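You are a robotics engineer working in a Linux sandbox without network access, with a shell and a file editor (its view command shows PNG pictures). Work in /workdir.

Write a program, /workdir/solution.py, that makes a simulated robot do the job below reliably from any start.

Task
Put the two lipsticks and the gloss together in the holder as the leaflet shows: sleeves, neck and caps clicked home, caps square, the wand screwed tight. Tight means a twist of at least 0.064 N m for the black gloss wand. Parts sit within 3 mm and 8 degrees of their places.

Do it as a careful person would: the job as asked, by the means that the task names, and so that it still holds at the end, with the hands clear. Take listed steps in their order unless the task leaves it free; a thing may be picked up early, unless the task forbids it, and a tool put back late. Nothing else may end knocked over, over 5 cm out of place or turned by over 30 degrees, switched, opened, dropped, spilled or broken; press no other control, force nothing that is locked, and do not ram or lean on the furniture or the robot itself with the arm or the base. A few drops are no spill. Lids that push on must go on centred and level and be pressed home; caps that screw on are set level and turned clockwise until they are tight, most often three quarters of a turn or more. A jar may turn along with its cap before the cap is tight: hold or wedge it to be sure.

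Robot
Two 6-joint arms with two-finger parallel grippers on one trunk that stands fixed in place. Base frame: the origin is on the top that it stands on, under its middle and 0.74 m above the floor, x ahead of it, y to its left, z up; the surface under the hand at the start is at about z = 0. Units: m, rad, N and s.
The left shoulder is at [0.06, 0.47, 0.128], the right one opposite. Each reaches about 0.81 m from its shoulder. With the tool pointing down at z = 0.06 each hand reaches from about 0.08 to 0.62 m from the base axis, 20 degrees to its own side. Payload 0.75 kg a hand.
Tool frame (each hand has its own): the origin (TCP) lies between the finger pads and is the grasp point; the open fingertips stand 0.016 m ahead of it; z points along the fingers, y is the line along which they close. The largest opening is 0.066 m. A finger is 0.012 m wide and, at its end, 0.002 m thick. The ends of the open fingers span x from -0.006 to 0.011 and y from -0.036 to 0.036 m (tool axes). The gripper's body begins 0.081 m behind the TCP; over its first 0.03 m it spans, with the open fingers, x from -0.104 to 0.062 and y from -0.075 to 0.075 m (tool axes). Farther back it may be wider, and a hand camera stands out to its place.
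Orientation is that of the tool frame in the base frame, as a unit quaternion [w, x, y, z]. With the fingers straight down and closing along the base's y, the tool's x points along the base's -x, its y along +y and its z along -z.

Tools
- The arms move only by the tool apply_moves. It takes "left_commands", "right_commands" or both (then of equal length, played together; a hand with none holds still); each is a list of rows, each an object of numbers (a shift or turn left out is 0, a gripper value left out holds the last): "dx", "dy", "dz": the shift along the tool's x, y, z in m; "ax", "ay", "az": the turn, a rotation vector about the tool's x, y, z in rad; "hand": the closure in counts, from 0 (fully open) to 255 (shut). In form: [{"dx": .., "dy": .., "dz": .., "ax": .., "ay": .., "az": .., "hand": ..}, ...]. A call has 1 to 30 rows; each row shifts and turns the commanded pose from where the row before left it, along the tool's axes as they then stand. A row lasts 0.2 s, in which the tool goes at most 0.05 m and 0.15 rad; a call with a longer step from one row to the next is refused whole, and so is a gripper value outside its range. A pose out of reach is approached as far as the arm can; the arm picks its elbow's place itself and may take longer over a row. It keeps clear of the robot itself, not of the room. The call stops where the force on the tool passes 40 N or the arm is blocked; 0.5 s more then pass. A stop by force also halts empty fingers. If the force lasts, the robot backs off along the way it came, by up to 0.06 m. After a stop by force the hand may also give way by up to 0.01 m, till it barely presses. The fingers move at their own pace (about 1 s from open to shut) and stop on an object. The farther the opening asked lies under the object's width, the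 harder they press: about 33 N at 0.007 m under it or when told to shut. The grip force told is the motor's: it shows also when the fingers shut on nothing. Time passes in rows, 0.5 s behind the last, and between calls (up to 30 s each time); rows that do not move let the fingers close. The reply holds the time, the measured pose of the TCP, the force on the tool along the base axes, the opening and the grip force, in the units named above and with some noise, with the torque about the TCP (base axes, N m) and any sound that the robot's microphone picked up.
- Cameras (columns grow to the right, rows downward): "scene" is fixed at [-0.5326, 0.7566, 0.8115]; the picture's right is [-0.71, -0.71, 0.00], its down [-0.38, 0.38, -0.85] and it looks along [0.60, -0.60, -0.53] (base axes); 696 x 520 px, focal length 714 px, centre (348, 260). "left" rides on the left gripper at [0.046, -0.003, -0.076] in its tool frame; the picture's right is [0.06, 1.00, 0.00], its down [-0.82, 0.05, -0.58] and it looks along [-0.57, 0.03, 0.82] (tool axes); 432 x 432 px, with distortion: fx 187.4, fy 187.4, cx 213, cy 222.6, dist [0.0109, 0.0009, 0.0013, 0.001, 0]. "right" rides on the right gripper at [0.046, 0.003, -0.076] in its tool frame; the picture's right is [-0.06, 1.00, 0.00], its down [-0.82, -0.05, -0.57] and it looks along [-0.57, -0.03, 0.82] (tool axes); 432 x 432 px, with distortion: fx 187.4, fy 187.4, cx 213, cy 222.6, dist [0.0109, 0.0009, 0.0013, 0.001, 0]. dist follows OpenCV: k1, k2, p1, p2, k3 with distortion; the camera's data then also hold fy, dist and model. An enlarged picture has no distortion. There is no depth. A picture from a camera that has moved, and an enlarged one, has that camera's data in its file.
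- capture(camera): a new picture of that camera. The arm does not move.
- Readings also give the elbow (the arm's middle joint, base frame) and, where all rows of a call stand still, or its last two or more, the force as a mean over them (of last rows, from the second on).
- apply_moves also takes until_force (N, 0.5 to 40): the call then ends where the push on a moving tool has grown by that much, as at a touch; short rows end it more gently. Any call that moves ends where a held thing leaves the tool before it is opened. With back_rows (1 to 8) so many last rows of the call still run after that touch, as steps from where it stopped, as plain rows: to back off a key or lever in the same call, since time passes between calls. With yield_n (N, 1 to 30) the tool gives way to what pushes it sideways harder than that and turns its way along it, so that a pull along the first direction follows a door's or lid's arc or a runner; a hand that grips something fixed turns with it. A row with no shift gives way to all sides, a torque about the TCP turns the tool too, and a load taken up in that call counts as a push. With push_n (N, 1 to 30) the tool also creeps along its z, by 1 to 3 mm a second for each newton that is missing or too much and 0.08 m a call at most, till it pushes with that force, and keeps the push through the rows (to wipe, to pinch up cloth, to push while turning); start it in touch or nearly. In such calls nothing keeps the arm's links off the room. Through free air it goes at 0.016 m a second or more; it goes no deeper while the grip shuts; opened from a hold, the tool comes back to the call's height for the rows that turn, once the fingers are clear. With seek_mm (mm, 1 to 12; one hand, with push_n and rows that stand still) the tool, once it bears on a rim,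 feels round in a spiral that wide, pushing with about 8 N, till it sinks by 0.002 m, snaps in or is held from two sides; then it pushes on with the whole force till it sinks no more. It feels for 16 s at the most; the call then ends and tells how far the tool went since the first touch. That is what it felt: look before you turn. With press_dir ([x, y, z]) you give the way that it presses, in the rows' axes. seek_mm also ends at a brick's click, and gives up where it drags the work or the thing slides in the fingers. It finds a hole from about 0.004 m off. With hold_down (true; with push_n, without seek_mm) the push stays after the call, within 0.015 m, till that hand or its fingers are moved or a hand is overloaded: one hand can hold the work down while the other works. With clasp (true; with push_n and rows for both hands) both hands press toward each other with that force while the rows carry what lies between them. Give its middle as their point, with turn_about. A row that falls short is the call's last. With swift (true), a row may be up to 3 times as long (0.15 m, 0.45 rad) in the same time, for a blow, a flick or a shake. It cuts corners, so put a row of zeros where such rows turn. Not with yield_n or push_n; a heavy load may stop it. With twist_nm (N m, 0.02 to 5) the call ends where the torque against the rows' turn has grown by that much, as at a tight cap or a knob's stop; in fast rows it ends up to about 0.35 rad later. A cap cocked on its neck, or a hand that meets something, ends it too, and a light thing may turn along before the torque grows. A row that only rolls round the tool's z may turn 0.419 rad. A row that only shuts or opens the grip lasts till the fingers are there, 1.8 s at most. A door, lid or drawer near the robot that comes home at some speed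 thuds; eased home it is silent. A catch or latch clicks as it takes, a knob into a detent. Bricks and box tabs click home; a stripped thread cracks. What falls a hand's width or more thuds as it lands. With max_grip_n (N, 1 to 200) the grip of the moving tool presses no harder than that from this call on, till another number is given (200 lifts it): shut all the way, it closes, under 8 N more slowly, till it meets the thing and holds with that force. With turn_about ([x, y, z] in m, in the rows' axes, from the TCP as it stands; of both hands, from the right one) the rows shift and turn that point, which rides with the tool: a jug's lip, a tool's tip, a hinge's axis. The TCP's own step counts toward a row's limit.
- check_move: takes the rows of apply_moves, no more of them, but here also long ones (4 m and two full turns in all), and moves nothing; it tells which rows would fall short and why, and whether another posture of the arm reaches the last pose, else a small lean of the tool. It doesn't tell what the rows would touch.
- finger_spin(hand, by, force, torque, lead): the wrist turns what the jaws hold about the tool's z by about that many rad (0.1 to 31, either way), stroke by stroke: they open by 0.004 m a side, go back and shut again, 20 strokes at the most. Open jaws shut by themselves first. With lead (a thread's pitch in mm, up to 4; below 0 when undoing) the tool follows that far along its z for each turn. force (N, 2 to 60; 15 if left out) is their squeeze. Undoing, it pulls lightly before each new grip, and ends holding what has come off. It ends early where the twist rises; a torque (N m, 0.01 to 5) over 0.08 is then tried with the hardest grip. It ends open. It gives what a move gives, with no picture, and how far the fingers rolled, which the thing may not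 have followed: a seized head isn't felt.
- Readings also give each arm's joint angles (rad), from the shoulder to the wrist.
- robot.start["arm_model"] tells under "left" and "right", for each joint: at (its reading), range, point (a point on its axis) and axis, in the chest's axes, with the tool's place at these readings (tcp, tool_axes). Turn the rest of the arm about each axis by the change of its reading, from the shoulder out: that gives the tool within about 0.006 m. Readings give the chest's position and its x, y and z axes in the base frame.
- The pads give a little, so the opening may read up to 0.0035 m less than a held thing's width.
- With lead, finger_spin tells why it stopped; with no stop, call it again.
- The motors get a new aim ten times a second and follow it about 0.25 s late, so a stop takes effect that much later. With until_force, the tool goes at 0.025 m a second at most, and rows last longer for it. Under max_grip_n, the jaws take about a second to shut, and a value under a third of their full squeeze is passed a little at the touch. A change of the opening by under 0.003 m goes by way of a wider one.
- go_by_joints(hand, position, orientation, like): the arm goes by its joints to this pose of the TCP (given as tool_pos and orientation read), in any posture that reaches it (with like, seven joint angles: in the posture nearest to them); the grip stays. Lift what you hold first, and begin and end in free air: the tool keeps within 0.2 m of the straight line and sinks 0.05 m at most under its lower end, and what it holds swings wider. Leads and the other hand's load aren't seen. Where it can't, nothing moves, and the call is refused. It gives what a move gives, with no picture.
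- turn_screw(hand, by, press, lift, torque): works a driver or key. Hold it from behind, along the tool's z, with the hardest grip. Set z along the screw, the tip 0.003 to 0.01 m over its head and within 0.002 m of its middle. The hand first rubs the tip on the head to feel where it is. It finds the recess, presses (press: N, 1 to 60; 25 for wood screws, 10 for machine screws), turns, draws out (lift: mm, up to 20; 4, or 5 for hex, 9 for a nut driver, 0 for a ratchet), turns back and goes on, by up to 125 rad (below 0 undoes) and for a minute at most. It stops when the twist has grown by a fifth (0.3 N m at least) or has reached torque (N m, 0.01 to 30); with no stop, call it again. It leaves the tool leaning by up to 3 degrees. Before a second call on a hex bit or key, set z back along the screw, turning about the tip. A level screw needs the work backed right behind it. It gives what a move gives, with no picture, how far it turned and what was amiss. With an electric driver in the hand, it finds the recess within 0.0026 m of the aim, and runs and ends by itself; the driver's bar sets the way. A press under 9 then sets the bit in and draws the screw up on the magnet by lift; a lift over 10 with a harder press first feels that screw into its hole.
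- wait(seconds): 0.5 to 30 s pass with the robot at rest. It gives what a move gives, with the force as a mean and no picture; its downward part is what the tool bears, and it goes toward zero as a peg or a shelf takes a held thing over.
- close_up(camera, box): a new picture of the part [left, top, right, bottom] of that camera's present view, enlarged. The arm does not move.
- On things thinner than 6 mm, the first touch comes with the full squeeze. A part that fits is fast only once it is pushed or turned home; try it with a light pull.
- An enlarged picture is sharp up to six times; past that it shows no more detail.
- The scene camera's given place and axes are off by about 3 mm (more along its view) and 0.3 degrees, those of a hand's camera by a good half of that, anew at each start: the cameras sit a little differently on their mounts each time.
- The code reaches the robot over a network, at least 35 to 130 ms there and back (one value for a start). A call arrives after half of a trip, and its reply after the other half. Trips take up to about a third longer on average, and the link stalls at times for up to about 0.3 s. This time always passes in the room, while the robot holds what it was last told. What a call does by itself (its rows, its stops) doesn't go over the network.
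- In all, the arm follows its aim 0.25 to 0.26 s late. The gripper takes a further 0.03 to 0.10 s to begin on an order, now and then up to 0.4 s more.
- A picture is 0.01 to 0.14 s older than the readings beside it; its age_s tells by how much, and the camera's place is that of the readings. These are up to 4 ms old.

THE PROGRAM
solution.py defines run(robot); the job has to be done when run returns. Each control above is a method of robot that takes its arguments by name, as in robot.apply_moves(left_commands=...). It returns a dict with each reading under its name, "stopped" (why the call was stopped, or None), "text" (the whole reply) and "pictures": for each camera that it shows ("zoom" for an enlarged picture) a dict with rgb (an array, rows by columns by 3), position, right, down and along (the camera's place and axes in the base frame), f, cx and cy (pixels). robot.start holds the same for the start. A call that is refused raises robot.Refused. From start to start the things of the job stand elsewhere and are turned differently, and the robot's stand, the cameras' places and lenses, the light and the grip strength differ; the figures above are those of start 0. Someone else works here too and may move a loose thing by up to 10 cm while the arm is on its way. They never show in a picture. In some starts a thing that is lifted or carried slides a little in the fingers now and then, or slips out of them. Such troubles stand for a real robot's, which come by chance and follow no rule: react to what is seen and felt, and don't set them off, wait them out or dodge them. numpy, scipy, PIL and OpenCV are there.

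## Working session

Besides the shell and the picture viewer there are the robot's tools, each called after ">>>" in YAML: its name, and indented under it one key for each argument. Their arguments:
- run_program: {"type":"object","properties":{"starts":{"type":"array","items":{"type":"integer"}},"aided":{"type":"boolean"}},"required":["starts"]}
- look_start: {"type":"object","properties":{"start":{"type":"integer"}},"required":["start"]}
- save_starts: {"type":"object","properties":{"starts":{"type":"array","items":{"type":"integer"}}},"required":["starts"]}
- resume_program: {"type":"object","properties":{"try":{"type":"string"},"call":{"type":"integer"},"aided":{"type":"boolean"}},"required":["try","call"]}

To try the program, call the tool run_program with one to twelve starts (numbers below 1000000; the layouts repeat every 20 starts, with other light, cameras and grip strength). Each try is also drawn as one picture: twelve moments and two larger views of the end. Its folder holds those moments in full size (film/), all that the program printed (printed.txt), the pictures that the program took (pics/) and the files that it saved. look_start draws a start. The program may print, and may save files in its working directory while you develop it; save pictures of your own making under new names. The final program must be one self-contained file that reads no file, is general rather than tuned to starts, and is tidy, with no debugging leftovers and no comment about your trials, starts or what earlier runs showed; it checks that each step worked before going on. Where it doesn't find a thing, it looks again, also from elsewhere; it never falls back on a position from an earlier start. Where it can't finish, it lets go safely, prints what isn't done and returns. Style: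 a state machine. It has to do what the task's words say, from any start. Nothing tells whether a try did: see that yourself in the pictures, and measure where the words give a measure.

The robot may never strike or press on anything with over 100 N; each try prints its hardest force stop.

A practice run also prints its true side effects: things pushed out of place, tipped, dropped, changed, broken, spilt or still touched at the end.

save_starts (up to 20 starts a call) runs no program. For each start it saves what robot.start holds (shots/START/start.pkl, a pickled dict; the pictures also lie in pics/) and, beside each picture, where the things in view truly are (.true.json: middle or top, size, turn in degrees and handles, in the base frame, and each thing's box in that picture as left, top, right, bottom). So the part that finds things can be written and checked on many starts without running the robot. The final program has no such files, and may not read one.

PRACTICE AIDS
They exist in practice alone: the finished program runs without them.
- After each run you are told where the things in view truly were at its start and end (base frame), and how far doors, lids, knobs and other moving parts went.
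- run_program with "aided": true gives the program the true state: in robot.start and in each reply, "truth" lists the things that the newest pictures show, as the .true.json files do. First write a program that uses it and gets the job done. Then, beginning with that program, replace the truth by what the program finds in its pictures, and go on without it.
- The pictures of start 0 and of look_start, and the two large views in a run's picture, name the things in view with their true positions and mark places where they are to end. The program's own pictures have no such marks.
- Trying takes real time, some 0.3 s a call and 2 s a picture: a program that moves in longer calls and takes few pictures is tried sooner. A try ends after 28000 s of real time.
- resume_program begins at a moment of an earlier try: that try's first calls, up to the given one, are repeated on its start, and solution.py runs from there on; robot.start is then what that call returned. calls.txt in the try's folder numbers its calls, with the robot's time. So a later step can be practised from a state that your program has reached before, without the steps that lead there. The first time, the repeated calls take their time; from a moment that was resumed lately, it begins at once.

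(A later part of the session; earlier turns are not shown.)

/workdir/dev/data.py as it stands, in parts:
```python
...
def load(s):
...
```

```bash
cd /workdir; cat > /tmp/c.py <<'E'
import pickle,sys
d=pickle.load(open(sys.argv[1]+'/calls.pkl','rb'))
a,b=int(sys.argv[2]),int(sys.argv[3])
import numpy as np
for i in range(a,b+1):
    n,kw,r=d['calls'][i-1]
    kws={k:(v if not k.endswith('commands') else (len(v),{x:round(y,4) for x,y in v[-1].items()})) for k,v in kw.items()}
    print('#',i,n,kws)
    if isinstance(r,str): print('   ',r); continue
    for l in r['text'].split('\n'):
        if any(l.startswith(p) for p in sys.argv[4].split(',')) or not l.startswith(('left','right','chest','truth')): print('      ',l[:260])
    for t in r.get('truth') or []:
        if any(w in t['name'] for w in sys.argv[5].split(',')): print('      T',t['name'],t['centre'],t['tilt'],t['yaw'])
E
cp /tmp/c.py dev/calls.py; python3 dev/calls.py runs/038_start312 543 557 right_tool,right_width,right_ft,right_joint wand,neck,tube; grep -i neck truth_all.txt | head -30
```

```text
# 543 apply_moves {'right_commands': (1, {'hand': 151}), 'max_grip_n': 200}
       time_s: 750.7
       right_tool_pos: [0.2904, -0.0715, 0.1283]
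       right_ft_force: [-1.3, -0.6, -1.2]
       right_ft_torque: [0.11, 0.02, 0.02]
       right_width: 0.0267
       right_joint angles: [1.04, 0.393, 0.0, 1.361, 0.012, 1.41, 0.707]
      T coral gloss tube [0.29, -0.068, 0.051] 0 -92.0
      T white wiper neck [0.29, -0.068, 0.087] 0 159.0
      T black gloss wand [0.29, -0.068, 0.078] 0 43.0
# 544 apply_moves {'right_commands': (4, {'az': np.float64(-0.3037)})}
       time_s: 752.2
       right_tool_pos: [0.2911, -0.0717, 0.1284]
       right_ft_force: [-0.6, -2.4, -1.9]
       right_ft_torque: [0.22, -0.05, -0.03]
       right_width: 0.0267
       right_joint angles: [1.04, 0.391, 0.0, 1.361, 0.009, 1.41, -0.499]
      T coral gloss tube [0.29, -0.068, 0.051] 0 -92.0
      T white wiper neck [0.29, -0.068, 0.087] 0 159.0
      T black gloss wand [0.29, -0.068, 0.078] 0 43.0
# 545 apply_moves {'right_commands': (1, {'dx': 0.0003, 'dy': -0.0005, 'dz': -0.0005, 'ax': 0.0015, 'ay': 0.0015, 'az': 0.0092})}
       time_s: 753.0
       right_tool_pos: [0.2912, -0.0717, 0.1285]
       right_ft_force: [-1.3, -2.2, -4.0]
       right_ft_torque: [0.31, -0.07, 0.02]
       right_width: 0.0267
       right_joint angles: [1.04, 0.391, 0.0, 1.361, 0.009, 1.41, -0.501]
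      T coral gloss tube [0.29, -0.068, 0.051] 0 -92.0
      T white wiper neck [0.29, -0.068, 0.087] 0 159.0
      T black gloss wand [0.29, -0.068, 0.078] 0 43.0
# 546 apply_moves {'right_commands': (1, {'hand': 255}), 'max_grip_n': 15}
       time_s: 754.4
       right_tool_pos: [0.2915, -0.0718, 0.1287]
       right_ft_force: [-2.3, -2.7, -0.7]
       right_ft_torque: [0.3, -0.08, -0.02]
       right_width: 0.0175
       right_joint angles: [1.04, 0.391, 0.0, 1.361, 0.007, 1.41, -0.501]
      T coral gloss tube [0.291, -0.068, 0.051] 1 -92.0
      T white wiper neck [0.291, -0.068, 0.087] 0 159.0
      T black gloss wand [0.291, -0.068, 0.078] 0 43.0
# 547 apply_moves {'right_commands': (4, {'az': 0.3})}
       time_s: 756.2
       right_tool_pos: [0.2903, -0.0712, 0.1298]
       right_ft_force: [0.1, 1.9, 2.1]
       right_ft_torque: [-0.12, 0.09, -0.03]
       right_width: 0.0
       right_joint angles: [1.044, 0.389, 0.0, 1.36, 0.009, 1.41, 0.663]
       stopped in row 4 (right hand): the held thing left the tool; the commanded pose is now the measured one
      T coral gloss tube [0.294, -0.066, 0.052] 8 -90.0
      T white wiper neck [0.298, -0.064, 0.088] 8 140.0
      T black gloss wand [0.297, -0.065, 0.079] 8 24.0
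# 548 wait {'seconds': 1}
       time_s: 757.8
       right_tool_pos: [0.2902, -0.0711, 0.1298]
       right_ft_force: [1.2, 3.2, 4.0]
       right_ft_torque: [-0.24, 0.15, 0.0]
       right_width: 0.0
       right_joint angles: [1.044, 0.389, 0.0, 1.36, 0.009, 1.41, 0.661]
      T coral gloss tube [0.294, -0.066, 0.052] 8 -90.0
      T white wiper neck [0.298, -0.064, 0.088] 8 140.0
      T black gloss wand [0.297, -0.065, 0.079] 8 24.0
# 549 apply_moves {'right_commands': (1, {'hand': 151}), 'max_grip_n': 200}
       time_s: 759.4
       right_tool_pos: [0.2903, -0.0711, 0.1299]
       right_ft_force: [0.5, 2.4, 1.1]
       right_ft_torque: [-0.11, 0.14, -0.01]
       right_width: 0.027
       right_joint angles: [1.044, 0.389, 0.0, 1.36, 0.009, 1.41, 0.661]
      T coral gloss tube [0.293, -0.065, 0.052] 8 -90.0
      T white wiper neck [0.296, -0.062, 0.088] 8 140.0
      T black gloss wand [0.295, -0.063, 0.079] 8 24.0
# 550 apply_moves {'right_commands': (5, {'dx': 0.0001, 'dy': 0.0, 'dz': -0.0034, 'ax': -0.0, 'ay': 0.0, 'az': -0.0002})}
       time_s: 761.0
       right_tool_pos: [0.2905, -0.0716, 0.1614]
       right_ft_force: [-0.1, -1.3, -7.2]
       right_ft_torque: [0.29, -0.08, 0.01]
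       right_width: 0.027
       right_joint angles: [1.044, 0.38, 0.0, 1.269, 0.007, 1.52, 0.661]
      T coral gloss tube [0.293, -0.065, 0.052] 7 -90.0
      T white wiper neck [0.296, -0.062, 0.088] 7 140.0
      T black gloss wand [0.295, -0.063, 0.079] 7 24.0
# 551 apply_moves {'right_commands': (24, {'dx': 0.0, 'dy': 0.0, 'dz': -0.0, 'ax': 0.0001, 'ay': -0.0002, 'az': -0.0694})}
       time_s: 766.5
       right_tool_pos: [0.2918, -0.0721, 0.1632]
       right_ft_force: [7.6, 13.3, 2.3]
       right_ft_torque: [-0.08, 0.14, -0.04]
       right_width: 0.027
       right_joint angles: [1.038, 0.377, 0.0, 1.269, 0.012, 1.518, -1.546]
      T coral gloss tube [0.293, -0.065, 0.052] 7 -90.0
      T white wiper neck [0.296, -0.062, 0.088] 7 140.0
      T black gloss wand [0.295, -0.063, 0.079] 7 24.0
# 552 close_up {'camera': 'right', 'box': [0, 0, 432, 432]}
       1.02 times; it has an f, cx and cy of its own
      T coral gloss tube [0.293, -0.065, 0.052] 7 -90.0
      T white wiper neck [0.296, -0.062, 0.088] 7 140.0
      T black gloss wand [0.295, -0.063, 0.079] 7 24.0
# 553 close_up {'camera': 'right', 'box': [151, 107, 271, 227]}
       3.61 times; it has an f, cx and cy of its own
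      T coral gloss tube [0.293, -0.065, 0.052] 7 -90.0
      T white wiper neck [0.296, -0.062, 0.088] 7 140.0
      T black gloss wand [0.295, -0.063, 0.079] 7 24.0
# 554 apply_moves {'right_commands': (7, {'dx': -0.0, 'dy': -0.0, 'dz': 0.0018, 'ax': 0.0002, 'ay': 0.0002, 'az': -0.0006})}
       time_s: 769.2
       right_tool_pos: [0.2929, -0.0672, 0.1366]
       right_ft_force: [6.5, 10.9, 19.5]
       right_ft_torque: [0.01, 0.08, -0.05]
       right_width: 0.0274
       right_joint angles: [1.044, 0.384, 0.0, 1.346, 0.007, 1.405, -1.555]
       heard: pop
      T coral gloss tube [0.293, -0.065, 0.052] 8 -90.0
      T white wiper neck [0.296, -0.061, 0.088] 13 141.0
      T black gloss wand [0.295, -0.063, 0.079] 13 24.0
# 555 apply_moves {'right_commands': (1, {'dx': 0.0002, 'dy': -0.0013, 'dz': -0.0136, 'ax': 0.0288, 'ay': 0.0003, 'az': 0.0015})}
       time_s: 770.0
       right_tool_pos: [0.2924, -0.0678, 0.1373]
       right_ft_force: [2.3, 6.0, 7.0]
       right_ft_torque: [0.17, -0.1, 0.0]
       right_width: 0.0273
       right_joint angles: [1.044, 0.382, 0.0, 1.347, 0.007, 1.407, -1.56]
      T coral gloss tube [0.293, -0.065, 0.052] 7 -90.0
      T white wiper neck [0.296, -0.061, 0.088] 12 141.0
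      T black gloss wand [0.295, -0.063, 0.079] 12 24.0
# 556 apply_moves {'right_commands': (1, {'hand': 151}), 'max_grip_n': 200}
       time_s: 770.8
       right_tool_pos: [0.2924, -0.0678, 0.1373]
       right_ft_force: [2.5, 5.1, 7.0]
       right_ft_torque: [0.17, -0.04, 0.01]
       right_width: 0.0273
       right_joint angles: [1.044, 0.382, 0.0, 1.347, 0.007, 1.407, -1.56]
      T coral gloss tube [0.293, -0.065, 0.052] 7 -90.0
      T white wiper neck [0.296, -0.061, 0.088] 13 141.0
      T black gloss wand [0.295, -0.063, 0.079] 13 24.0
# 557 apply_moves {'right_commands': (4, {'dx': 0.0001, 'dy': 0.0006, 'dz': -0.0038, 'ax': -0.0035, 'ay': -0.0006, 'az': 0.0012})}
       time_s: 772.2
       right_tool_pos: [0.2907, -0.074, 0.1586]
       right_ft_force: [-2.6, -2.4, -6.3]
       right_ft_torque: [0.23, -0.24, 0.01]
       right_width: 0.0268
       right_joint angles: [1.038, 0.38, 0.0, 1.278, 0.01, 1.52, -1.56]
      T coral gloss tube [0.29, -0.068, 0.051] 0 -90.0
      T white wiper neck [0.29, -0.068, 0.088] 0 138.0
      T black gloss wand [0.29, -0.068, 0.079] 0 22.0
   white wiper neck [0.218, -0.058, 0.019] [0.018, 0.018, 0.022] -131.0 0 [0.008, 0.03] 
   white wiper neck [0.321, -0.368, 0.011] [0.018, 0.018, 0.022] 6.0 0 [0.0, 0.022] 
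   white wiper neck [0.173, -0.062, 0.011] [0.018, 0.018, 0.022] -179.0 0 [0.0, 0.022] 
   white wiper neck [0.206, 0.131, 0.019] [0.018, 0.018, 0.022] 92.0 0 [0.008, 0.03] 
   white wiper neck [0.146, 0.025, 0.011] [0.018, 0.018, 0.022] -112.0 0 [0.0, 0.022] 
   white wiper neck [0.441, -0.11, 0.011] [0.018, 0.018, 0.022] -128.0 0 [0.0, 0.022] 
   white wiper neck [0.455, -0.216, 0.008] [0.018, 0.018, 0.022] 59.0 105 [-0.006, 0.023] 
   white wiper neck [0.404, 0.014, 0.019] [0.018, 0.018, 0.022] 113.0 0 [0.008, 0.03] 
   white wiper neck [0.303, -0.242, 0.019] [0.018, 0.018, 0.022] 173.0 0 [0.008, 0.03] 
   white wiper neck [0.436, -0.017, 0.011] [0.018, 0.018, 0.022] -164.0 0 [0.0, 0.022] 
   white wiper neck [0.491, -0.146, 0.011] [0.018, 0.018, 0.022] -144.0 0 [0.0, 0.022] 
   white wiper neck [0.217, -0.126, 0.011] [0.018, 0.018, 0.022] -152.0 0 [0.0, 0.022] 
   white wiper neck [0.126, -0.12, 0.011] [0.018, 0.018, 0.022] -114.0 0 [0.0, 0.022] 
   white wiper neck [0.183, 0.085, 0.019] [0.018, 0.018, 0.022] -53.0 0 [0.008, 0.03] 
   white wiper neck [0.125, -0.27, 0.011] [0.018, 0.018, 0.022] -19.0 0 [0.0, 0.022] 
   white wiper neck [0.421, -0.357, 0.008] [0.018, 0.018, 0.022] 129.0 105 [-0.006, 0.023] 
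   white wiper neck [0.162, 0.044, 0.008] [0.018, 0.018, 0.022] -143.0 105 [-0.006, 0.023] 
   white wiper neck [0.373, 0.038, 0.019] [0.018, 0.018, 0.022] -33.0 0 [0.008, 0.03] 
   white wiper neck [0.216, -0.093, 0.019] [0.018, 0.018, 0.022] -178.0 0 [0.008, 0.03] 
   white wiper neck [0.435, -0.323, 0.011] [0.018, 0.018, 0.022] 1.0 0 [0.0, 0.022] 
```

```bash
cd /workdir; for f in 20 21 22 23 24 25; do echo "=== ex$f"; cat dev/ex$f.py | cut -c1-200 | head -60; done; ls runs | tr '\n' ' '
```

```text
=== ex20

def run(robot):
    job = thaw(robot)
    try: body(job)
    except Exception: print(traceback.format_exc()[-700:])
    done(job)
def body(job):
    part = job.part; move = screwing_grasp(job.scene, job.arms, part); arm = move.arm; job.use(arm, move.opening); job.move = move
    def say(tag, goal):
        print(tag, (carry(arm.tool, PAD) - carry(goal, PAD)) / MM, "F", arm.reply[arm.name + "_ft_force"], "w %.1f" % (arm.opening / MM), arm.sounds, peek(job))
    def grip(depth, x, force):
        job.travel(move.hover); refind(job.scene, part, [job.look(part.hull), job.watch(part.hull)])
        R = move.tool[:3, :3]; move.tool = pose(carry(part.socket, (part.solid.length - depth) * UP) - R @ (x, 0, 16 * MM), R)
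        job.reach_down(move); arm.send([{"hand": 255}], max_grip_n=force); arm.sounds.clear(); say("grip", move.tool); return move.tool
    def lateral(T, way, press=0):
        for k in range(1, 12):
            arm.follow([arm.joints(shifted(T, 1.5 * k * MM * way - press * MM * UP))], learn=False); say(" side %.1f" % (1.5 * k), T)
            if arm.sounds: break
        arm.move(T); arm.settle(T, 0.7 * MM, PAD); say(" back", T)
    def resnap(T):
        for lift in (2, 4, 6, 8):
            if arm.sounds[-1:] != ["pop"]: break
            arm.follow([arm.joints(shifted(T, lift * MM * UP))], learn=False); say(" lift %d" % lift, T)
            arm.follow([arm.joints(shifted(T, -4 * MM * UP))], learn=False); arm.press(carry(arm.tool, PAD), 4); say(" down", T)
            arm.rest()
    def let_go():
        arm.rest(); arm.set_opening(move.opening); arm.move(move.hover)
    T = grip(18 * MM, 0, 20); lateral(T, T[:3, 1]); resnap(T); let_go()
    T = grip(5 * MM, 2 * MM, 12); lateral(T, T[:3, 1]); resnap(T); let_go()
    T = grip(5 * MM, 2 * MM, 12); lateral(T, T[:3, 0]); resnap(T); let_go()
=== ex21

def run(robot):
    job = thaw(robot)
    try: body(job)
    except Exception: print(traceback.format_exc()[-700:])
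    done(job)
def body(job):
    part = job.part; move = screwing_grasp(job.scene, job.arms, part); arm = move.arm; job.use(arm, move.opening); job.move = move
    def roll(steps, hand=None, **kw):
        rows = ([] if hand is None else [{"hand": hand}]) + [{"az": a} for a in steps]
        arm.aim = arm.aim + (0, 0, 0, 0, 0, arm.linkage.sense * sum(steps)); arm.send(rows, **kw)
        return (arm.aim[5] - arm.reply[arm.name + "_joint angles"][6]) * arm.linkage.sense
    def say(tag, lag):
        T = move.tool; s = peek(job); w, n = (job.robot.truth[k]["yaw"] for k in ("black gloss wand", "white wiper neck"))
        print(tag, "lag %.3f" % (lag * 10.4), "Tz", arm.reply[arm.name + "_ft_torque"][2], (arm.tool[:3, 3] - T[:3, 3]) / MM, "w %.1f" % (arm.opening / MM), arm.sounds, "diff", (w - n) % 360, s[:30], 
    job.travel(move.hover); refind(job.scene, part, [job.look(part.hull), job.watch(part.hull)])
    R = move.tool[:3, :3]; move.tool = pose(carry(part.socket, (part.solid.length - 12 * MM) * UP) - R @ (0.5 * MM, 0, 16 * MM), R)
    job.reach_down(move); arm.settle(move.tool, 0.5 * MM, PAD); arm.rest()
    OPEN = int(255 * (1 - 27 / 66)); F = [0.35] * 4 + [0.07, 0.03]; Bk = [-0.375] * 4
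    for k in range(2): say("free", roll(F)); roll(Bk)
    for k in range(12):
        say("turn %d" % k, roll(F, 255, max_grip_n=15)); roll(Bk, OPEN)
    for k in range(2): say("free", roll(F)); roll(Bk)
    arm.send([{"hand": 255}])
    for k in range(8): say("slow", roll([0.04] * 4))
    roll([-0.32] * 4, OPEN)
    arm.send([{"hand": 255}]); arm.press(carry(arm.tool, PAD), 8); arm.press(carry(arm.tool, PAD), 6)
    for k in range(8): say("pressed", roll([0.04] * 4))
    arm.rest(); arm.set_opening(move.opening); arm.move(move.hover)
=== ex22

def run(robot):
    job = thaw(robot)
    try: body(job)
    except Exception: print(traceback.format_exc()[-700:])
    done(job)
def body(job):
    part = job.part; move = screwing_grasp(job.scene, job.arms, part); arm = move.arm; job.use(arm, move.opening); job.move = move
    def roll(steps, hand=None, **kw):
        rows = ([] if hand is None else [{"hand": hand}]) + [{"az": a} for a in steps]
        arm.aim = arm.aim + (0, 0, 0, 0, 0, arm.linkage.sense * sum(steps)); arm.send(rows, **kw)
        return (arm.aim[5] - arm.reply[arm.name + "_joint angles"][6]) * arm.linkage.sense
    def say(tag, lag):
        T = move.tool; s = peek(job); w, n = (job.robot.truth[k]["yaw"] for k in ("black gloss wand", "white wiper neck"))
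        print(tag, "lag %.3f" % (lag * 10.4), "Tz", arm.reply[arm.name + "_ft_torque"][2], (arm.tool[:3, 3] - T[:3, 3]) / MM, "w %.1f" % (arm.opening / MM), arm.sounds, "diff", (w - n) % 360, s[:30], 
    job.travel(move.hover); refind(job.scene, part, [job.look(part.hull), job.watch(part.hull)])
    R = move.tool[:3, :3]; move.tool = pose(carry(part.socket, (part.solid.length - 12 * MM) * UP) - R @ (0.5 * MM, 0, 16 * MM), R)
    job.reach_down(move); arm.settle(move.tool, 0.5 * MM, PAD); arm.rest()
    OPEN = int(255 * (1 - 27 / 66)); F = [0.35] * 4 + [0.07, 0.03]; Bk = [-0.375] * 4
    for k in range(8):
        roll(F, 255, max_grip_n=15); roll(Bk, OPEN)
    def series(tag, steps, n):
        out = []
        for k in range(n):
            lag = roll(steps); peek(job); w, nk = (job.robot.truth[k]["yaw"] for k in ("black gloss wand", "white wiper neck"))
            out.append("%d/%d:%.0f" % ((w - nk) % 360, nk, lag * 1040))
        print(tag, *out, arm.sounds)
    series("free", [0.03] * 2, 8); series("freeback", [-0.03] * 2, 8)
    arm.send([{"hand": 255}], max_grip_n=25)
    series("in", [0.03] * 2, 22); series("out", [-0.03] * 2, 14)
    series("in fast", [0.3], 4); series("out", [-0.03] * 2, 14)
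    series("in medium", [0.1] * 3, 4); series("out", [-0.03] * 2, 14)
    arm.rest(); arm.set_opening(move.opening); arm.move(move.hover)
=== ex23

def run(robot):
    job = thaw(robot)
    try: body(job)
    except Exception: print(traceback.format_exc()[-700:])
    done(job)
def body(job):
    part = job.part; move = screwing_grasp(job.scene, job.arms, part); arm = move.arm; job.use(arm, move.opening); job.move = move
    def say(tag, goal):
        print(tag, (carry(arm.tool, PAD) - carry(goal, PAD)) / MM, "F", arm.reply[arm.name + "_ft_force"], "w %.1f" % (arm.opening / MM), arm.sounds, peek(job))
    def grip(depth, x, force):
        job.travel(move.hover); refind(job.scene, part, [job.look(part.hull), job.watch(part.hull)])
        R = move.tool[:3, :3]; move.tool = pose(carry(part.socket, (part.solid.length - depth) * UP) - R @ (x, 0, 16 * MM), R)
        job.reach_down(move); arm.send([{"hand": 255}], max_grip_n=force); arm.sounds.clear(); say("grip", move.tool); return move.tool
    def lateral(T, way, n=6):
        for k in range(1, n + 1):
            arm.follow([arm.joints(shifted(T, 1.5 * k * MM * way))], learn=False)
            if arm.sounds: break
        say(" side %.1f" % (1.5 * k), T)
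        arm.move(T); arm.settle(T, 0.7 * MM, PAD)
    def down(T, lift):
        arm.move(shifted(T, lift * MM * UP), step=5 * MM); arm.settle(shifted(T, lift * MM * UP), 0.6 * MM, FINGER_TIP + 50 * MM * UP); say(" lift %d" % lift, T)
        for level in np.arange(lift - 4, -6, -4): arm.follow([arm.joints(shifted(T, level * MM * UP))], learn=False)
        for k in range(3): arm.press(carry(arm.tool, PAD), 5)
        say(" down", T); arm.rest()
    T = grip(18 * MM, 0, 20); lateral(T, T[:3, 1])
    arm.rest(); arm.set_opening(move.opening); arm.move(move.hover)
    T = grip(15 * MM, 1 * MM, 200)
    down(T, 45); lateral(T, T[:3, 1])
    arm.follow([arm.joints(shifted(T, -3 * MM * UP))], learn=False); arm.press(carry(arm.tool, PAD), 5)
    arm.aim = arm.aim + (0, 0, 0, 0, 0, -arm.linkage.sense * 0.8); arm.send([{"az": -0.2}] * 4); say("undone", T)
    T = T @ pose(R=about_z(-0.8)); arm.rest()
    arm.move(shifted(T, 12 * MM * UP), step=5 * MM); say("lifted", T)
    down(T, 12); lateral(T, T[:3, 1])
    arm.rest(); arm.set_opening(move.opening); arm.move(move.hover)
=== ex24

def run(robot):
    job = thaw(robot)
    try: body(job)
    except Exception: print(traceback.format_exc()[-700:])
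    done(job)
def body(job):
    part = job.part; move = screwing_grasp(job.scene, job.arms, part); arm = move.arm; job.use(arm, move.opening); job.move = move
    def roll(steps, hand=None, **kw):
        rows = ([] if hand is None else [{"hand": hand}]) + [{"az": a} for a in steps]
        arm.aim = arm.aim + (0, 0, 0, 0, 0, arm.linkage.sense * sum(steps)); arm.send(rows, **kw)
        return (arm.aim[5] - arm.reply[arm.name + "_joint angles"][6]) * arm.linkage.sense
    def say(tag, lag):
        T = move.tool; s = peek(job); w, n = (job.robot.truth[k]["yaw"] for k in ("black gloss wand", "white wiper neck"))
        print(tag, "lag %.3f" % (lag * 10.4), "Tz", arm.reply[arm.name + "_ft_torque"][2], (arm.tool[:3, 3] - T[:3, 3]) / MM, "w %.1f" % (arm.opening / MM), arm.sounds, "diff", (w - n) % 360, s[:30], 
    job.travel(move.hover); refind(job.scene, part, [job.look(part.hull), job.watch(part.hull)])
    R = move.tool[:3, :3]; move.tool = pose(carry(part.socket, (part.solid.length - 12 * MM) * UP) - R @ (0.5 * MM, 0, 16 * MM), R)
    job.reach_down(move); arm.settle(move.tool, 0.5 * MM, PAD); arm.rest()
    OPEN = int(255 * (1 - 27 / 66)); F = [0.35] * 4 + [0.07, 0.03]; Bk = [-0.375] * 4
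    q0 = arm.q[5]
    def stroke(step, twist):
        before, aim = arm.q.copy(), arm.aim.copy(); n = int(round(1.2 / step)); stop = ""
        try: roll([step] * n, 255, max_grip_n=15, **({"twist_nm": twist} if twist else {}))
        except Stopped as e: stop = re.search(r"row \d+", str(e))[0]
        peek(job); w, nk = (job.robot.truth[k]["yaw"] for k in ("black gloss wand", "white wiper neck"))
        print("step %.1f twist %.3f" % (step, twist), stop, "rolled %.2f" % (arm.q[5] - before[5]), "diff %d neck %d" % ((w - nk) % 360, nk), (arm.tool[:3, 3] - move.tool[:3, 3]) / MM, arm.sounds)
        arm.set_opening(0.027)
        if stop: arm.send(arm.rows_to(aim))
        else: roll([-0.4] * 3)
    for step, twist in [(0.3, 0.064), (0.3, 0.08), (0.2, 0.064), (0.2, 0.08), (0.4, 0.08), (0.1, 0.064)] + [(0.3, 0)] * 7: stroke(step, twist)
    for step in (0.1, 0.2, 0.3):
        for twist in (0.064, 0.08, 0.1, 0.13): stroke(step, twist)
    stroke(0.3, 0)
    arm.rest(); arm.set_opening(move.opening); arm.move(move.hover)
=== ex25

# experiment: gloss only, wand fed in with a deliberate offset
_choose = Job.choose
def choose(job):
    job.todo[:] = [p for p in job.todo if p.pocket == -1]
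    return _choose(job)
Job.choose = choose
_feed = Job.feed
def feed(job):
    y = [t for t in job.robot.start["truth"] if "garnet lipstick case" in t["name"]][0]["centre"][0]
    off = {0.372: (3.5, 0), 0.26: (0, 3.5), 0.188: (-3.5, 0), 0.472: (0, -3.5)}.get(round(y, 3), (0, 0))
    job.arm.set_opening(0, GUIDING_SQUEEZE)
    job.move.tool = job.move.tool @ pose(np.r_[off, 0] * MM); job.lower(MM)
    print("off", off, "w %.1f" % (job.arm.opening / MM), (job.arm.tool @ job.hold - job.scene.seat(job.part))[:3, 3] / MM, job.sounds)
    return job.check
Job.feed = feed
002_start0 003_start0 003_start15 004_start1 004_start6 005_start2 005_start28 005_start9 006_start9 007_start9 008_start9 009_start9 010_start9 011_start9 012_start9 013_start9 014_start9 015_start9 016_start9 017_start9 018_start100 018_start115 019_start200 019_start201 019_start203 019_start204 019_start205 019_start206 019_start207 019_start212 019_start214 019_start215 020_start202 020_start208 020_start209 020_start210 020_start211 020_start213 020_start216 020_start217 020_start218 020_start219 021_start201 022_start9 023_start9 024_start200 024_start202 025_start200 025_start202 025_start205 025_start213 026_start220 026_start221 026_start222 026_start223 026_start226 026_start227 026_start232 026_start236 027_start222 028_start222 029_start222 030_start222 031_start222 032_start222 033_start222 034_start220 034_start221 034_start226 034_start227 035_start241 036_start242 036_start248 036_start249 036_start250 037_start251 037_start253 037_start262 037_start268 037_start269 037_start270 038_start300 038_start301 038_start306 038_start307 038_start312 038_start316 
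```

```bash
cd /workdir; awk '/choose garnet cap/{f=1} /advance garnet cap/{f=0} f' runs/038_start307/trace.txt | grep -v -E "^        (travel|settle|move)" | cut -c1-220; python3 dev/calls.py runs/038_start301 109 109 right_tool,right_joint,right_elbow,right_ori xx;  python3 dev/calls.py runs/038_start301 118 118 right_tool,right_joint,right_elbow,right_ori xx; python3 dev/calls.py runs/038_start312 220 220 right_tool,right_joint,right_elbow,right_ori,left_tool,left_joint,left_elbow xx
```

```text
[292 t390] choose garnet cap
[292 t390] inspect garnet cap
     refind True score 0.51 shift [ 0.2 -0.3 -0.1] [129.4 -61.1  10.9] tilt 90 | true tilt 90 err [ 0.1  0.4 -0.1] agree [ 55   0 100]
     [129.2 -60.6  10.8] tilt 90 | true tilt 90 err [-0.1  0.8 -0.2] margin 7
[298 t408] choose garnet cap
[298 t408] inspect garnet cap
     refind True score 0.46 shift [ 0.3 -0.2  0.2] [129.5 -60.9  11. ] tilt 90 | true tilt 90 err [0.2 0.5 0. ] agree [0 0 0]
     [129.2 -60.7  10.9] tilt 90 | true tilt 90 err [-0.1  0.7 -0.1] margin 15
[304 t424] choose garnet cap
[304 t424] inspect garnet cap
     refind True score 0.36 shift [-0.5  0.2  0.1] [128.7 -60.4  10.9] tilt 90 | true tilt 90 err [-0.6  0.9 -0.1] agree [0 0 0]
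     [129.3 -60.7  10.9] tilt 90 | true tilt 90 err [-0.1  0.7 -0.1] margin 86
[307 t426] choose garnet cap
     pick right c0.3 pad [118.8 -60.7   8.9] hd 0 tilt 0 roll 0 op 34 cpu 3
[307 t426] approach garnet cap
     refind True score 0.79 shift [ 0.2 -0.9 -0. ] [129.4 -61.5  10.9] tilt 90 | true tilt 90 err [ 0.1 -0.2 -0.1] agree [ 0  0 78]
     this way by -18
[312 t441] choose garnet cap
     pick right c2.0 pad [117.9 -61.6  18.7] hd -179 tilt 55 roll -0 op 34 cpu 1
[312 t441] approach garnet cap
     refind True score 0.54 shift [0.3 1.3 0.1] [129.7 -60.2  11. ] tilt 90 | true tilt 90 err [0.3 1.1 0. ] agree [0 0 0]
     this way by -8
[316 t453] grasp garnet cap
     width 20.8
[322 t460] bring garnet cap
     to right c3.4 pad [279.1  46.5  56.7] hd -180 tilt -35 roll 0 op 30 | hold d[-1.6  0.   0.5] r[-0.   0.1  0.1]
     held [282.4  46.2 121.6] tilt 0 | true tilt 179 err [-0.  -1.2  0.6]
[326 t465] insert garnet cap
         level 46.5 [ 0.  -0.3 45.8] [-1.3, -12.2, 0.1]
         level 42.0 [ 0.1  0.7 45.5] [1.5, 14.1, 1.9]
         level 37.5 [ 1.8  2.7 44.3] [1.0, 14.8, 12.4]
     seek -1 17 s [ 2.5  4.9 43.7] ["right joints allow a turn about the tool's z of: [4.538, -1.396]", 'the right tool went since the first touch: [0.0005, 0.0018, -0.0008]']
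[334 t488] lift_off garnet cap
[336 t490] bring garnet cap
     to right c3.4 pad [278.9  46.4  55.9] hd 180 tilt -35 roll 0 op 30 | hold d[ 0.5  0.  -0.6] r[ 0.  -0.1  0. ]
     held [286.1  46.7 113.8] tilt 2 | true tilt 178 err [-0.2 -0.6  0.8]
[340 t492] insert garnet cap
         level 46.5 [ 0.3  1.1 49. ] [0.8, 9.4, 2.7]
         level 42.0 [ 1.5  1.2 46.1] [-0.2, -3.6, 5.3]
         level 37.5 [ 1.8  2.9 45.2] [0.7, 5.2, 9.8]
     seek -1 17 s [ 2.4  3.7 44.3] ["right joints allow a turn about the tool's z of: [4.538, -1.396]", 'the right tool went since the first touch: [0.0003, 0.0001, -0.001]']
[348 t515] lift_off garnet cap
[350 t517] bring garnet cap
     to right c4.6 pad [138.3 -56.2  14.3] hd 60 tilt -35 roll 0 op 30 | hold d[-0.6 -0.   0.1] r[0.  0.2 0.2]
     held [132.3 -67.3  32.7] tilt 3 | true tilt 178 err [1.1 0.1 1.7]
[354 t522] set_down garnet cap
         level 1.5 [-0.4  0.9  0.9] [-2.6, -11.0, 5.9]
         level -3.0 [-0.4  0.8  0.8] [5.0, 13.0, 16.8]
[360 t530] choose garnet cap
     pick left c0.0 pad [135.2 -61.4  40. ] hd -120 tilt -0 roll 0 op 34 cpu 1
[360 t530] approach garnet cap
     refind True score 0.57 shift [ 0.2  1.1 -0.1] [135.4 -60.3  25.4] tilt 0 | true tilt 179 err [ 1.2  1.2 -0.6] agree [ 25   0 100]
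     this way by -62
[366 t544] choose garnet cap
     pick right c1.0 pad [136.  -60.6  26. ] hd -30 tilt -45 roll 0 op 34 cpu 1
[366 t544] approach garnet cap
     refind True score 0.43 shift [-1.8 -1.2 -0. ] [133.6 -61.4  25.4] tilt 180 | true tilt 179 err [-0.6  0.  -0.6] agree [ 10   0 100]
     this way by 72
[373 t560] grasp garnet cap
     width 21.2
[378 t567] bring garnet cap
     to right c9.1 pad [376.3 169.3  18.7] hd 60 tilt 44 roll 0 op 30 | hold d[ 0.7 -0.1 -1.1] r[-0.1 -0.7 -0.1]
     held [373.9 170.4  41.5] tilt 89 | true tilt 89 err [0.3 0.3 0.5]
[382 t574] set_down garnet cap
         level 1.5 [0.8 0.3 0.4] [-8.4, -18.8, 4.4]
         level -3.0 [1.2 1.7 0.1] [0.4, 2.7, 7.6]
[391 t583] choose garnet cap
     pick left c3.7 pad [382.9 180.7  19. ] hd -120 tilt 60 roll 12 op 32 cpu 2
[391 t583] approach garnet cap
     refind False score 0.31 shift [ 3.1 -8.   0. ] [378.8 160.1  19. ] tilt 90 | true tilt 90 err [  2.2 -10.    0. ] <<< agree [0 0 0]
[397 t596] survey garnet cap
     garnet cap [376.4 169.5  19. ] tilt 90 | true tilt 90 err [-0.2 -0.7  0. ] margin 139  
     petal cap [183.7 177.6  33.5] tilt 0 | true tilt 0 err [ 0.1  0.1 -0.5] yaw err -0 true -20.0 margin 77  
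     wiper neck [399.3  12.   19.2] tilt 0 | true tilt 0 err [ 0.  -0.1  0.2] margin 49  
     gloss wand [ 374.9 -227.    59.7] tilt 0 | true tilt 0 err [ 0.1 -0.1 -0.3] margin 0  socket
     leaflet [147.   -5.7   0. ] board [295.3 -11.7  -1.9 285.3 -11.7  -1.5] cpu 25
[444 t661] choose garnet cap
     pick left c3.2 pad [383.7 182.   19. ] hd -120 tilt 60 roll -0 op 34 cpu 2
[444 t661] approach garnet cap
     refind True score 0.39 shift [ 1.3 -5.4  0.1] [377.7 164.1  19.1] tilt 90 | true tilt 90 err [ 1.1 -6.1  0.1] <<< agree [ 0  0 20]
     this way by 30
[451 t696] grasp garnet cap
     width 21.4
[457 t703] bring garnet cap
     to left c2.5 pad [285.5  46.4  82.6] hd -0 tilt -30 roll 0 op 30 | hold d[-1.2  0.  -5.9] r[ 0.1 -0.6 -0.1]
     held [289.2  45.3 129.1] tilt 1 | true tilt 0 err [-0.2 -0.1  0.1] yaw err 0 true 0.0
[462 t712] bring garnet cap
     to left c2.5 pad [282.   46.3  79. ] hd -0 tilt -30 roll 0 op 30 | hold d[-0.   0.   1.1] r[ 0.1  0.6 -0.1]
     held [285.8  46.6 122.1] tilt 1 | true tilt 1 err [0.5 0.2 0.1] yaw err 0 true 0.0
[466 t715] insert garnet cap
         level 46.5 [-0.4 -0.9 49.5] [-9.6, 13.1, -3.5]
         level 42.0 [-0.  -0.6 41.2] [0.4, -1.6, 3.5]
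         level 37.5 [ 1.4 -0.9 38.5] [12.3, -15.3, 1.6]
         level 33.0 [ 0.5 -0.6 33.6] [12.0, -13.9, 2.0]
         level 28.5 [ 0.4 -0.8 30.4] [13.0, -16.1, 1.7]
         level 24.0 [-0.  -0.4 26.8] [12.3, -16.0, 1.2]
         level 19.5 [ 0.2  0.2 20.8] [5.1, -9.2, 2.4]
         level 15.0 [ 0.3  0.7 15.7] [2.1, -2.3, 4.0]
         level 10.5 [ 0.5 -0.1 10.8] [1.0, -1.8, 4.0]
         level 6.0 [-0.   0.   7.3] [7.2, -9.4, 2.4]
         level 1.5 [0.3 0.9 2.8] [0.7, 0.1, 3.8]
   #479 apply_moves stopped: None heard: snap
         level -3.0 [ 0.3  0.3 -0.7] [7.4, -8.5, 10.1]
[479 t726] press garnet cap
[479 t726] check garnet cap
     refind True score 0.53 shift [-0.2  0.3  0.4] [285.1  46.7  67.9] tilt 0 | true tilt 0 err [-0.2  0.3 -0.1] yaw err 1 true 0.0 agree [ 0 77 60] [83 77  0]
# 109 apply_moves {'right_commands': (12, {'dx': 0.0053, 'dy': -0.0056, 'dz': 0.0074, 'ax': 0.0404, 'ay': -0.0325, 'az': -0.0528})}
       time_s: 179.0
       right_tool_pos: [0.1038, -0.2883, 0.0604]
       right_orientation: [0.423, -0.06, 0.902, 0.065]
       right_joint angles: [2.196, -0.159, 0.0, 2.693, -0.859, 1.216, 2.634]
       right_elbow: [0.0513, -0.4597, 0.4325]
# 118 apply_moves {'right_commands': (7, {'dx': -0.0009, 'dy': 0.0, 'dz': 0.0014, 'ax': -0.0, 'ay': 0.0003, 'az': 0.0002})}
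       time_s: 196.1
       right_tool_pos: [0.1037, -0.2894, 0.0395]
       right_orientation: [-0.023, 0.955, 0.088, 0.282]
       right_joint angles: [1.943, -0.272, 0.0, 2.695, -0.698, 0.977, -0.904]
       right_elbow: [0.0691, -0.4933, 0.4341]
# 220 apply_moves {'left_commands': (7, {'dx': 0.0012, 'dy': -0.0, 'dz': 0.0011, 'ax': 0.0002, 'ay': -0.0002, 'az': 0.0001})}
       time_s: 368.9
       left_tool_pos: [0.1623, -0.0586, 0.0461]
       left_joint angles: [1.628, 0.85, 0.0, 1.021, -0.726, 1.496, 1.765]
       left_elbow: [0.0427, 0.204, 0.2853]
       right_tool_pos: [0.4264, -0.4495, 0.1929]
       right_orientation: [-0.051, 0.797, -0.597, -0.078]
       right_joint angles: [-0.038, 0.073, 0.0, 1.611, 0.173, 1.531, -1.906]
       right_elbow: [0.1418, -0.473, 0.425]
       the left forearm leant on something, up to 7 N
```

```bash
cd /workdir; cat > dev/notes.py <<'E'
import pickle,sys,glob,re,collections
import numpy as np
pats=sys.argv[1:]
Q=[]
for p in pats:
  for f in sorted(glob.glob(f'runs/{p}*/calls.pkl')):
    try: d=pickle.load(open(f,'rb'))
    except Exception as e: print(f,e); continue
    for i,(n,kw,r) in enumerate(d['calls']):
        if isinstance(r,str): print(f,i+1,'REFUSED',r[:150]); continue
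        side='left' if 'left_commands' in kw else 'right'
        if side+'_joint angles' in r: Q.append(r[side+'_joint angles'])
        for l in r['text'].split('\n'):
            if l.startswith(('left','right','chest','truth','time_s','heard','stops so far','the right tool went','the left tool went')) and 'reach' not in l or 'times; it has' in l or 'it sank' in l or 'torque grew' in l or not l.strip(): continue
            print(f.split('/')[1],i+1,l[:260], r.get(side+'_joint angles'), r.get(side+'_tool_pos'))
Q=np.array(Q); print(Q.min(0),Q.max(0))
E
python3 dev/notes.py 019 020 024 025 026 035 036 037 038 | cut -c1-330 | tail -70; python3 - <<'E'
import pickle
d=pickle.load(open('/workdir/runs/038_start301/calls.pkl','rb'))
print(d['start']['arm_model']['right'])
print(repr(d['calls'][108][2]['text'][:1500]))
E
```

```text
026_start223 503 strokes: 3 [1.025, 0.415, 0.0, 1.349, 0.019, 1.447, 2.14] [0.2936, -0.0783, 0.1212]
026_start223 516 fingers rolled: 3.997 [1.028, 0.412, 0.0, 1.347, 0.019, 1.459, 1.728] [0.2917, -0.0793, 0.1237]
026_start223 516 strokes: 3 [1.028, 0.412, 0.0, 1.347, 0.019, 1.459, 1.728] [0.2917, -0.0793, 0.1237]
026_start223 527 fingers rolled: 3.997 [1.026, 0.414, 0.0, 1.356, 0.014, 1.435, 0.789] [0.2944, -0.078, 0.1204]
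026_start223 527 strokes: 3 [1.026, 0.414, 0.0, 1.356, 0.014, 1.435, 0.789] [0.2944, -0.078, 0.1204]
026_start223 536 fingers rolled: 3.997 [1.025, 0.417, 0.0, 1.351, 0.014, 1.435, 2.581] [0.2956, -0.0773, 0.1205]
026_start223 536 strokes: 3 [1.025, 0.417, 0.0, 1.351, 0.014, 1.435, 2.581] [0.2956, -0.0773, 0.1205]
026_start223 548 fingers rolled: 3.997 [1.026, 0.407, 0.0, 1.37, 0.007, 1.421, 0.963] [0.2947, -0.0793, 0.1193]
026_start223 548 strokes: 3 [1.026, 0.407, 0.0, 1.37, 0.007, 1.421, 0.963] [0.2947, -0.0793, 0.1193]
026_start223 557 fingers rolled: 3.997 [1.025, 0.414, 0.0, 1.349, 0.019, 1.447, 2.142] [0.2935, -0.0783, 0.1219]
026_start223 557 strokes: 3 [1.025, 0.414, 0.0, 1.349, 0.019, 1.447, 2.142] [0.2935, -0.0783, 0.1219]
026_start223 568 fingers rolled: 3.997 [1.025, 0.417, 0.0, 1.346, 0.016, 1.443, 2.456] [0.2947, -0.0776, 0.1213]
026_start223 568 strokes: 3 [1.025, 0.417, 0.0, 1.346, 0.016, 1.443, 2.456] [0.2947, -0.0776, 0.1213]
026_start223 578 fingers rolled: 3.997 [1.025, 0.414, 0.0, 1.36, 0.014, 1.433, 0.555] [0.2947, -0.0785, 0.1197]
026_start223 578 strokes: 3 [1.025, 0.414, 0.0, 1.36, 0.014, 1.433, 0.555] [0.2947, -0.0785, 0.1197]
026_start223 590 fingers rolled: 3.997 [1.025, 0.414, 0.0, 1.351, 0.019, 1.45, 1.649] [0.2933, -0.0792, 0.1218]
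026_start223 590 strokes: 3 [1.025, 0.414, 0.0, 1.351, 0.019, 1.45, 1.649] [0.2933, -0.0792, 0.1218]
026_start223 599 fingers rolled: 3.997 [1.025, 0.41, 0.0, 1.443, 0.033, 1.33, 1.644] [0.2906, -0.0789, 0.0964]
026_start223 599 strokes: 5 [1.025, 0.41, 0.0, 1.443, 0.033, 1.33, 1.644] [0.2906, -0.0789, 0.0964]
026_start223 608 fingers rolled: 3.997 [1.028, 0.415, 0.0, 1.34, 0.016, 1.459, 2.155] [0.2932, -0.0785, 0.1244]
026_start223 608 strokes: 5 [1.028, 0.415, 0.0, 1.34, 0.016, 1.459, 2.155] [0.2932, -0.0785, 0.1244]
026_start232 192 left hand out of reach, approached as far as the arm can: row 7 (row 7: the arm would meet the robot's body; short by 0.006 m and 0.017 rad) [1.635, 0.833, 0.0, 1.016, -0.724, 1.506, 1.77] [0.1587, -0.0595, 0.0572]
026_start232 192 the left forearm leant on something, up to 5 N [1.635, 0.833, 0.0, 1.016, -0.724, 1.506, 1.77] [0.1587, -0.0595, 0.0572]
026_start232 195 the left forearm leant on something, up to 4 N [1.628, 0.843, 0.0, 1.035, -0.726, 1.485, 1.765] [0.1621, -0.058, 0.0455]
026_start232 196 the left forearm leant on something, up to 4 N [1.628, 0.857, 0.0, 1.009, -0.726, 1.506, 1.754] [0.1625, -0.0586, 0.0465]
026_start232 197 left hand out of reach, approached as far as the arm can: row 3 (row 3: the arm would meet the robot's body; short by 0.008 m and 0.0 rad) [1.623, 0.857, 0.0, 1.035, -0.728, 1.48, 1.77] [0.1646, -0.0572, 0.0386]
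026_start232 197 the left forearm leant on something, up to 7 N [1.623, 0.857, 0.0, 1.035, -0.728, 1.48, 1.77] [0.1646, -0.0572, 0.0386]
026_start232 198 the left forearm leant on something, up to 5 N [1.625, 0.857, 0.0, 1.03, -0.724, 1.489, 1.766] [0.1638, -0.0563, 0.0397]
026_start232 449 fingers rolled: 3.997 [1.042, 0.394, 0.0, 1.391, 0.009, 1.368, 2.372] [0.2908, -0.0712, 0.1186]
026_start232 449 strokes: 5 [1.042, 0.394, 0.0, 1.391, 0.009, 1.368, 2.372] [0.2908, -0.0712, 0.1186]
026_start232 463 fingers rolled: 3.997 [1.042, 0.405, 0.0, 1.367, 0.012, 1.395, 2.19] [0.2912, -0.0699, 0.1209]
026_start232 463 strokes: 3 [1.042, 0.405, 0.0, 1.367, 0.012, 1.395, 2.19] [0.2912, -0.0699, 0.1209]
026_start232 474 fingers rolled: 2.705 [1.044, 0.401, 0.0, 1.381, 0.012, 1.384, 1.689] [0.2894, -0.0709, 0.1182]
026_start232 474 strokes: 2 [1.044, 0.401, 0.0, 1.381, 0.012, 1.384, 1.689] [0.2894, -0.0709, 0.1182]
026_start232 474 stopped: it has come off its thread and is still held [1.044, 0.401, 0.0, 1.381, 0.012, 1.384, 1.689] [0.2894, -0.0709, 0.1182]
026_start232 485 fingers rolled: 3.997 [1.038, 0.403, 0.0, 1.375, 0.023, 1.389, 1.639] [0.29, -0.0705, 0.1191]
026_start232 485 strokes: 4 [1.038, 0.403, 0.0, 1.375, 0.023, 1.389, 1.639] [0.29, -0.0705, 0.1191]
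026_start232 494 fingers rolled: 3.997 [1.037, 0.405, 0.0, 1.37, 0.026, 1.395, 1.229] [0.2902, -0.0702, 0.1203]
026_start232 494 strokes: 4 [1.037, 0.405, 0.0, 1.37, 0.026, 1.395, 1.229] [0.2902, -0.0702, 0.1203]
026_start232 503 fingers rolled: 3.997 [1.045, 0.4, 0.0, 1.381, 0.01, 1.377, 1.611] [0.2901, -0.0694, 0.1197]
026_start232 503 strokes: 3 [1.045, 0.4, 0.0, 1.381, 0.01, 1.377, 1.611] [0.2901, -0.0694, 0.1197]
026_start232 514 fingers rolled: 3.997 [1.04, 0.4, 0.0, 1.375, 0.021, 1.391, 1.546] [0.2897, -0.0709, 0.1209]
026_start232 514 strokes: 3 [1.04, 0.4, 0.0, 1.375, 0.021, 1.391, 1.546] [0.2897, -0.0709, 0.1209]
026_start232 525 fingers rolled: 3.997 [1.04, 0.4, 0.0, 1.372, 0.016, 1.393, 1.787] [0.2908, -0.0705, 0.1224]
026_start232 525 strokes: 5 [1.04, 0.4, 0.0, 1.372, 0.016, 1.393, 1.787] [0.2908, -0.0705, 0.1224]
026_start232 534 fingers rolled: 3.997 [1.042, 0.405, 0.0, 1.37, 0.014, 1.389, 2.012] [0.2908, -0.0695, 0.1197]
026_start232 534 strokes: 5 [1.042, 0.405, 0.0, 1.37, 0.014, 1.389, 2.012] [0.2908, -0.0695, 0.1197]
026_start232 546 fingers rolled: 3.997 [1.042, 0.398, 0.0, 1.381, 0.014, 1.377, 1.23] [0.2908, -0.0699, 0.1198]
026_start232 546 strokes: 3 [1.042, 0.398, 0.0, 1.381, 0.014, 1.377, 1.23] [0.2908, -0.0699, 0.1198]
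026_start232 555 fingers rolled: 3.997 [1.04, 0.398, 0.0, 1.379, 0.016, 1.382, 2.499] [0.291, -0.0708, 0.1205]
026_start232 555 strokes: 3 [1.04, 0.398, 0.0, 1.379, 0.016, 1.382, 2.499] [0.291, -0.0708, 0.1205]
026_start232 567 fingers rolled: 3.997 [1.044, 0.398, 0.0, 1.386, 0.01, 1.375, 2.187] [0.29, -0.0702, 0.1184]
026_start232 567 strokes: 3 [1.044, 0.398, 0.0, 1.386, 0.01, 1.375, 2.187] [0.29, -0.0702, 0.1184]
035_start241 115 right hand out of reach, approached as far as the arm can: row 4 (row 4: the arm would meet the robot's body; short by 0.009 m and 0.07 rad) [2.136, -0.213, 0.0, 2.717, -0.913, 1.175, 2.639] [0.1143, -0.2835, 0.0637]
035_start241 182 right hand out of reach, approached as far as the arm can: row 3 (row 3: the arm would meet the robot's body; short by 0.007 m and 0.0 rad) [1.953, -0.279, 0.0, 2.704, -0.689, 0.979, -0.901] [0.1025, -0.2929, 0.0386]
036_start242 267 left hand out of reach, approached as far as the arm can: row 5 (row 5: the arm would meet the robot's body; short by 0.004 m and 0.0 rad) [1.63, 0.887, 0.0, 1.03, -1.014, 1.442, 1.71] [0.1962, -0.0798, 0.0623]
036_start242 289 stopped in row 3 (right hand): the held thing left the tool; the commanded pose is now the measured one [0.799, 0.543, 0.0, 0.993, 0.588, 1.866, 1.134] [0.3003, -0.071, 0.204]
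038_start301 109 right hand out of reach, approached as far as the arm can: row 12 (row 12: the arm would meet the robot's body; short by 0.011 m and 0.07 rad) [2.196, -0.159, 0.0, 2.693, -0.859, 1.216, 2.634] [0.1038, -0.2883, 0.0604]
038_start301 118 right hand out of reach, approached as far as the arm can: row 3 (row 3: the arm would meet the robot's body; short by 0.003 m and 0.0 rad) [1.943, -0.272, 0.0, 2.695, -0.698, 0.977, -0.904] [0.1037, -0.2894, 0.0395]
038_start306 414 stopped in row 1 (right hand): the force on the tool passed its limit at 44 N (the readings are from after the stop); the commanded pose is now the measured one [0.883, 0.627, 0.0, 1.115, 0.328, 1.7, 0.915] [0.304, -0.0719, 0.1045]
038_start306 438 stopped in row 1 (right hand): the force on the tool passed its limit at 40 N (the readings are from after the stop); the commanded pose is now the measured one [1.25, 0.396, 0.0, 1.489, -0.396, 1.299, -1.325] [0.273, -0.0644, 0.1038]
038_start312 215 the left forearm leant on something, up to 5 N [1.634, 0.838, 0.0, 1.011, -0.726, 1.51, 1.763] [0.1595, -0.0595, 0.056]
038_start312 218 the left forearm leant on something, up to 6 N [1.628, 0.85, 0.0, 1.019, -0.728, 1.497, 1.763] [0.1624, -0.0584, 0.0469]
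038_start312 220 left hand out of reach, approached as far as the arm can: row 2 (row 2: the arm would meet the robot's body; short by 0.009 m and 0.017 rad) [1.628, 0.85, 0.0, 1.021, -0.726, 1.496, 1.765] [0.1623, -0.0586, 0.0461]
038_start312 220 the left forearm leant on something, up to 7 N [1.628, 0.85, 0.0, 1.021, -0.726, 1.496, 1.765] [0.1623, -0.0586, 0.0461]
038_start312 221 the left forearm leant on something, up to 4 N [-0.038, 0.072, 0.0, 1.611, 0.173, 1.531, -1.906] [0.4263, -0.4495, 0.193]
038_start312 222 the left forearm leant on something, up to 4 N [1.628, 0.85, 0.0, 1.021, -0.726, 1.496, 1.765] [0.1624, -0.0585, 0.0458]
038_start312 223 the left forearm leant on something, up to 4 N [1.635, 0.848, 0.0, 0.932, -0.723, 1.578, 1.691] [0.1582, -0.0625, 0.0729]
038_start312 547 stopped in row 4 (right hand): the held thing left the tool; the commanded pose is now the measured one [1.044, 0.389, 0.0, 1.36, 0.009, 1.41, 0.663] [0.2903, -0.0712, 0.1298]
[-0.192 -0.728  0.     0.611 -1.939  0.408 -2.798] [2.213 0.956 0.    2.73  2.037 1.993 3.061]
{'at': [0.31364, -0.01187, 0.0, 1.51931, 0.00105, 1.6448, 0.30927], 'range': [[-3.05433, 3.05433], [-1.81514, 1.22173], [0.0, 0.0], [0.03491, 3.10669], [-3.05433, 3.05433], [-1.8326, 2.19911], [-3.05433, 3.05433]], 'point': [[0.06, -0.47, -0.048], [0.06, -0.47, 0.0], [0.06, -0.47, 0.0], [0.1133, -0.4527, 0.3007], [0.3031, -0.3912, 0.3134], [0.3981, -0.3604, 0.3197], [0.397, -0.3606, 0.215]], 'axis': [[0.0, 0.0, 1.0], [-0.3085, 0.9512, 0.0], [0.0, 0.0, 0.0], [-0.3085, 0.9512, 0.0], [0.9493, 0.3079, 0.0633], [-0.3085, 0.9512, 0.001], [-0.0104, -0.0024, -0.9999]], 'slides': [False, False, False, False, False, False, False], 'tcp': [0.3961, -0.3608, 0.12], 'tool_axes': [[-0.9999, -0.0035, 0.0096], [-0.0036, 1.0, -0.0023],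 [-0.0096, -0.0024, -1.0]]}
"time_s: 179.0\nleft_tool_pos: [0.4335, 0.3804, 0.1883]\nleft_orientation: [0.05, 0.798, 0.594, -0.086]\nleft_ft_force: [-0.6, -0.5, -0.2]\nleft_ft_torque: [-0.01, -0.02, 0.04]\nleft_width: 0.0657\nleft_grip_force: 0.0\nleft_joint angles: [0.136, 0.119, 0.0, 1.569, 0.192, 1.508, -1.744]\nleft_elbow: [0.1537, 0.4579, 0.4206]\nright_tool_pos: [0.1038, -0.2883, 0.0604]\nright_orientation: [0.423, -0.06, 0.902, 0.065]\nright_ft_force: [3.8, -4.4, 2.8]\nright_ft_torque: [0.04, 0.24, 0.07]\nright_width: 0.0301\nright_grip_force: 0.2\nright_joint angles: [2.196, -0.159, 0.0, 2.693, -0.859, 1.216, 2.634]\nright_elbow: [0.0513, -0.4597, 0.4325]\nright hand out of reach, approached as far as the arm can: row 12 (row 12: the arm would meet the robot's body; short by 0.011 m and 0.07 rad)\nright joints allow a turn about the tool's z of: [0.0, -2.094]\nchest position: [0.0, -0.0001, 0.1279]\nchest axes: [[1.0, 0.0, 0.0], [0.0, 1.0, 0.0], [0.0, 0.0, 1.0]]"
```

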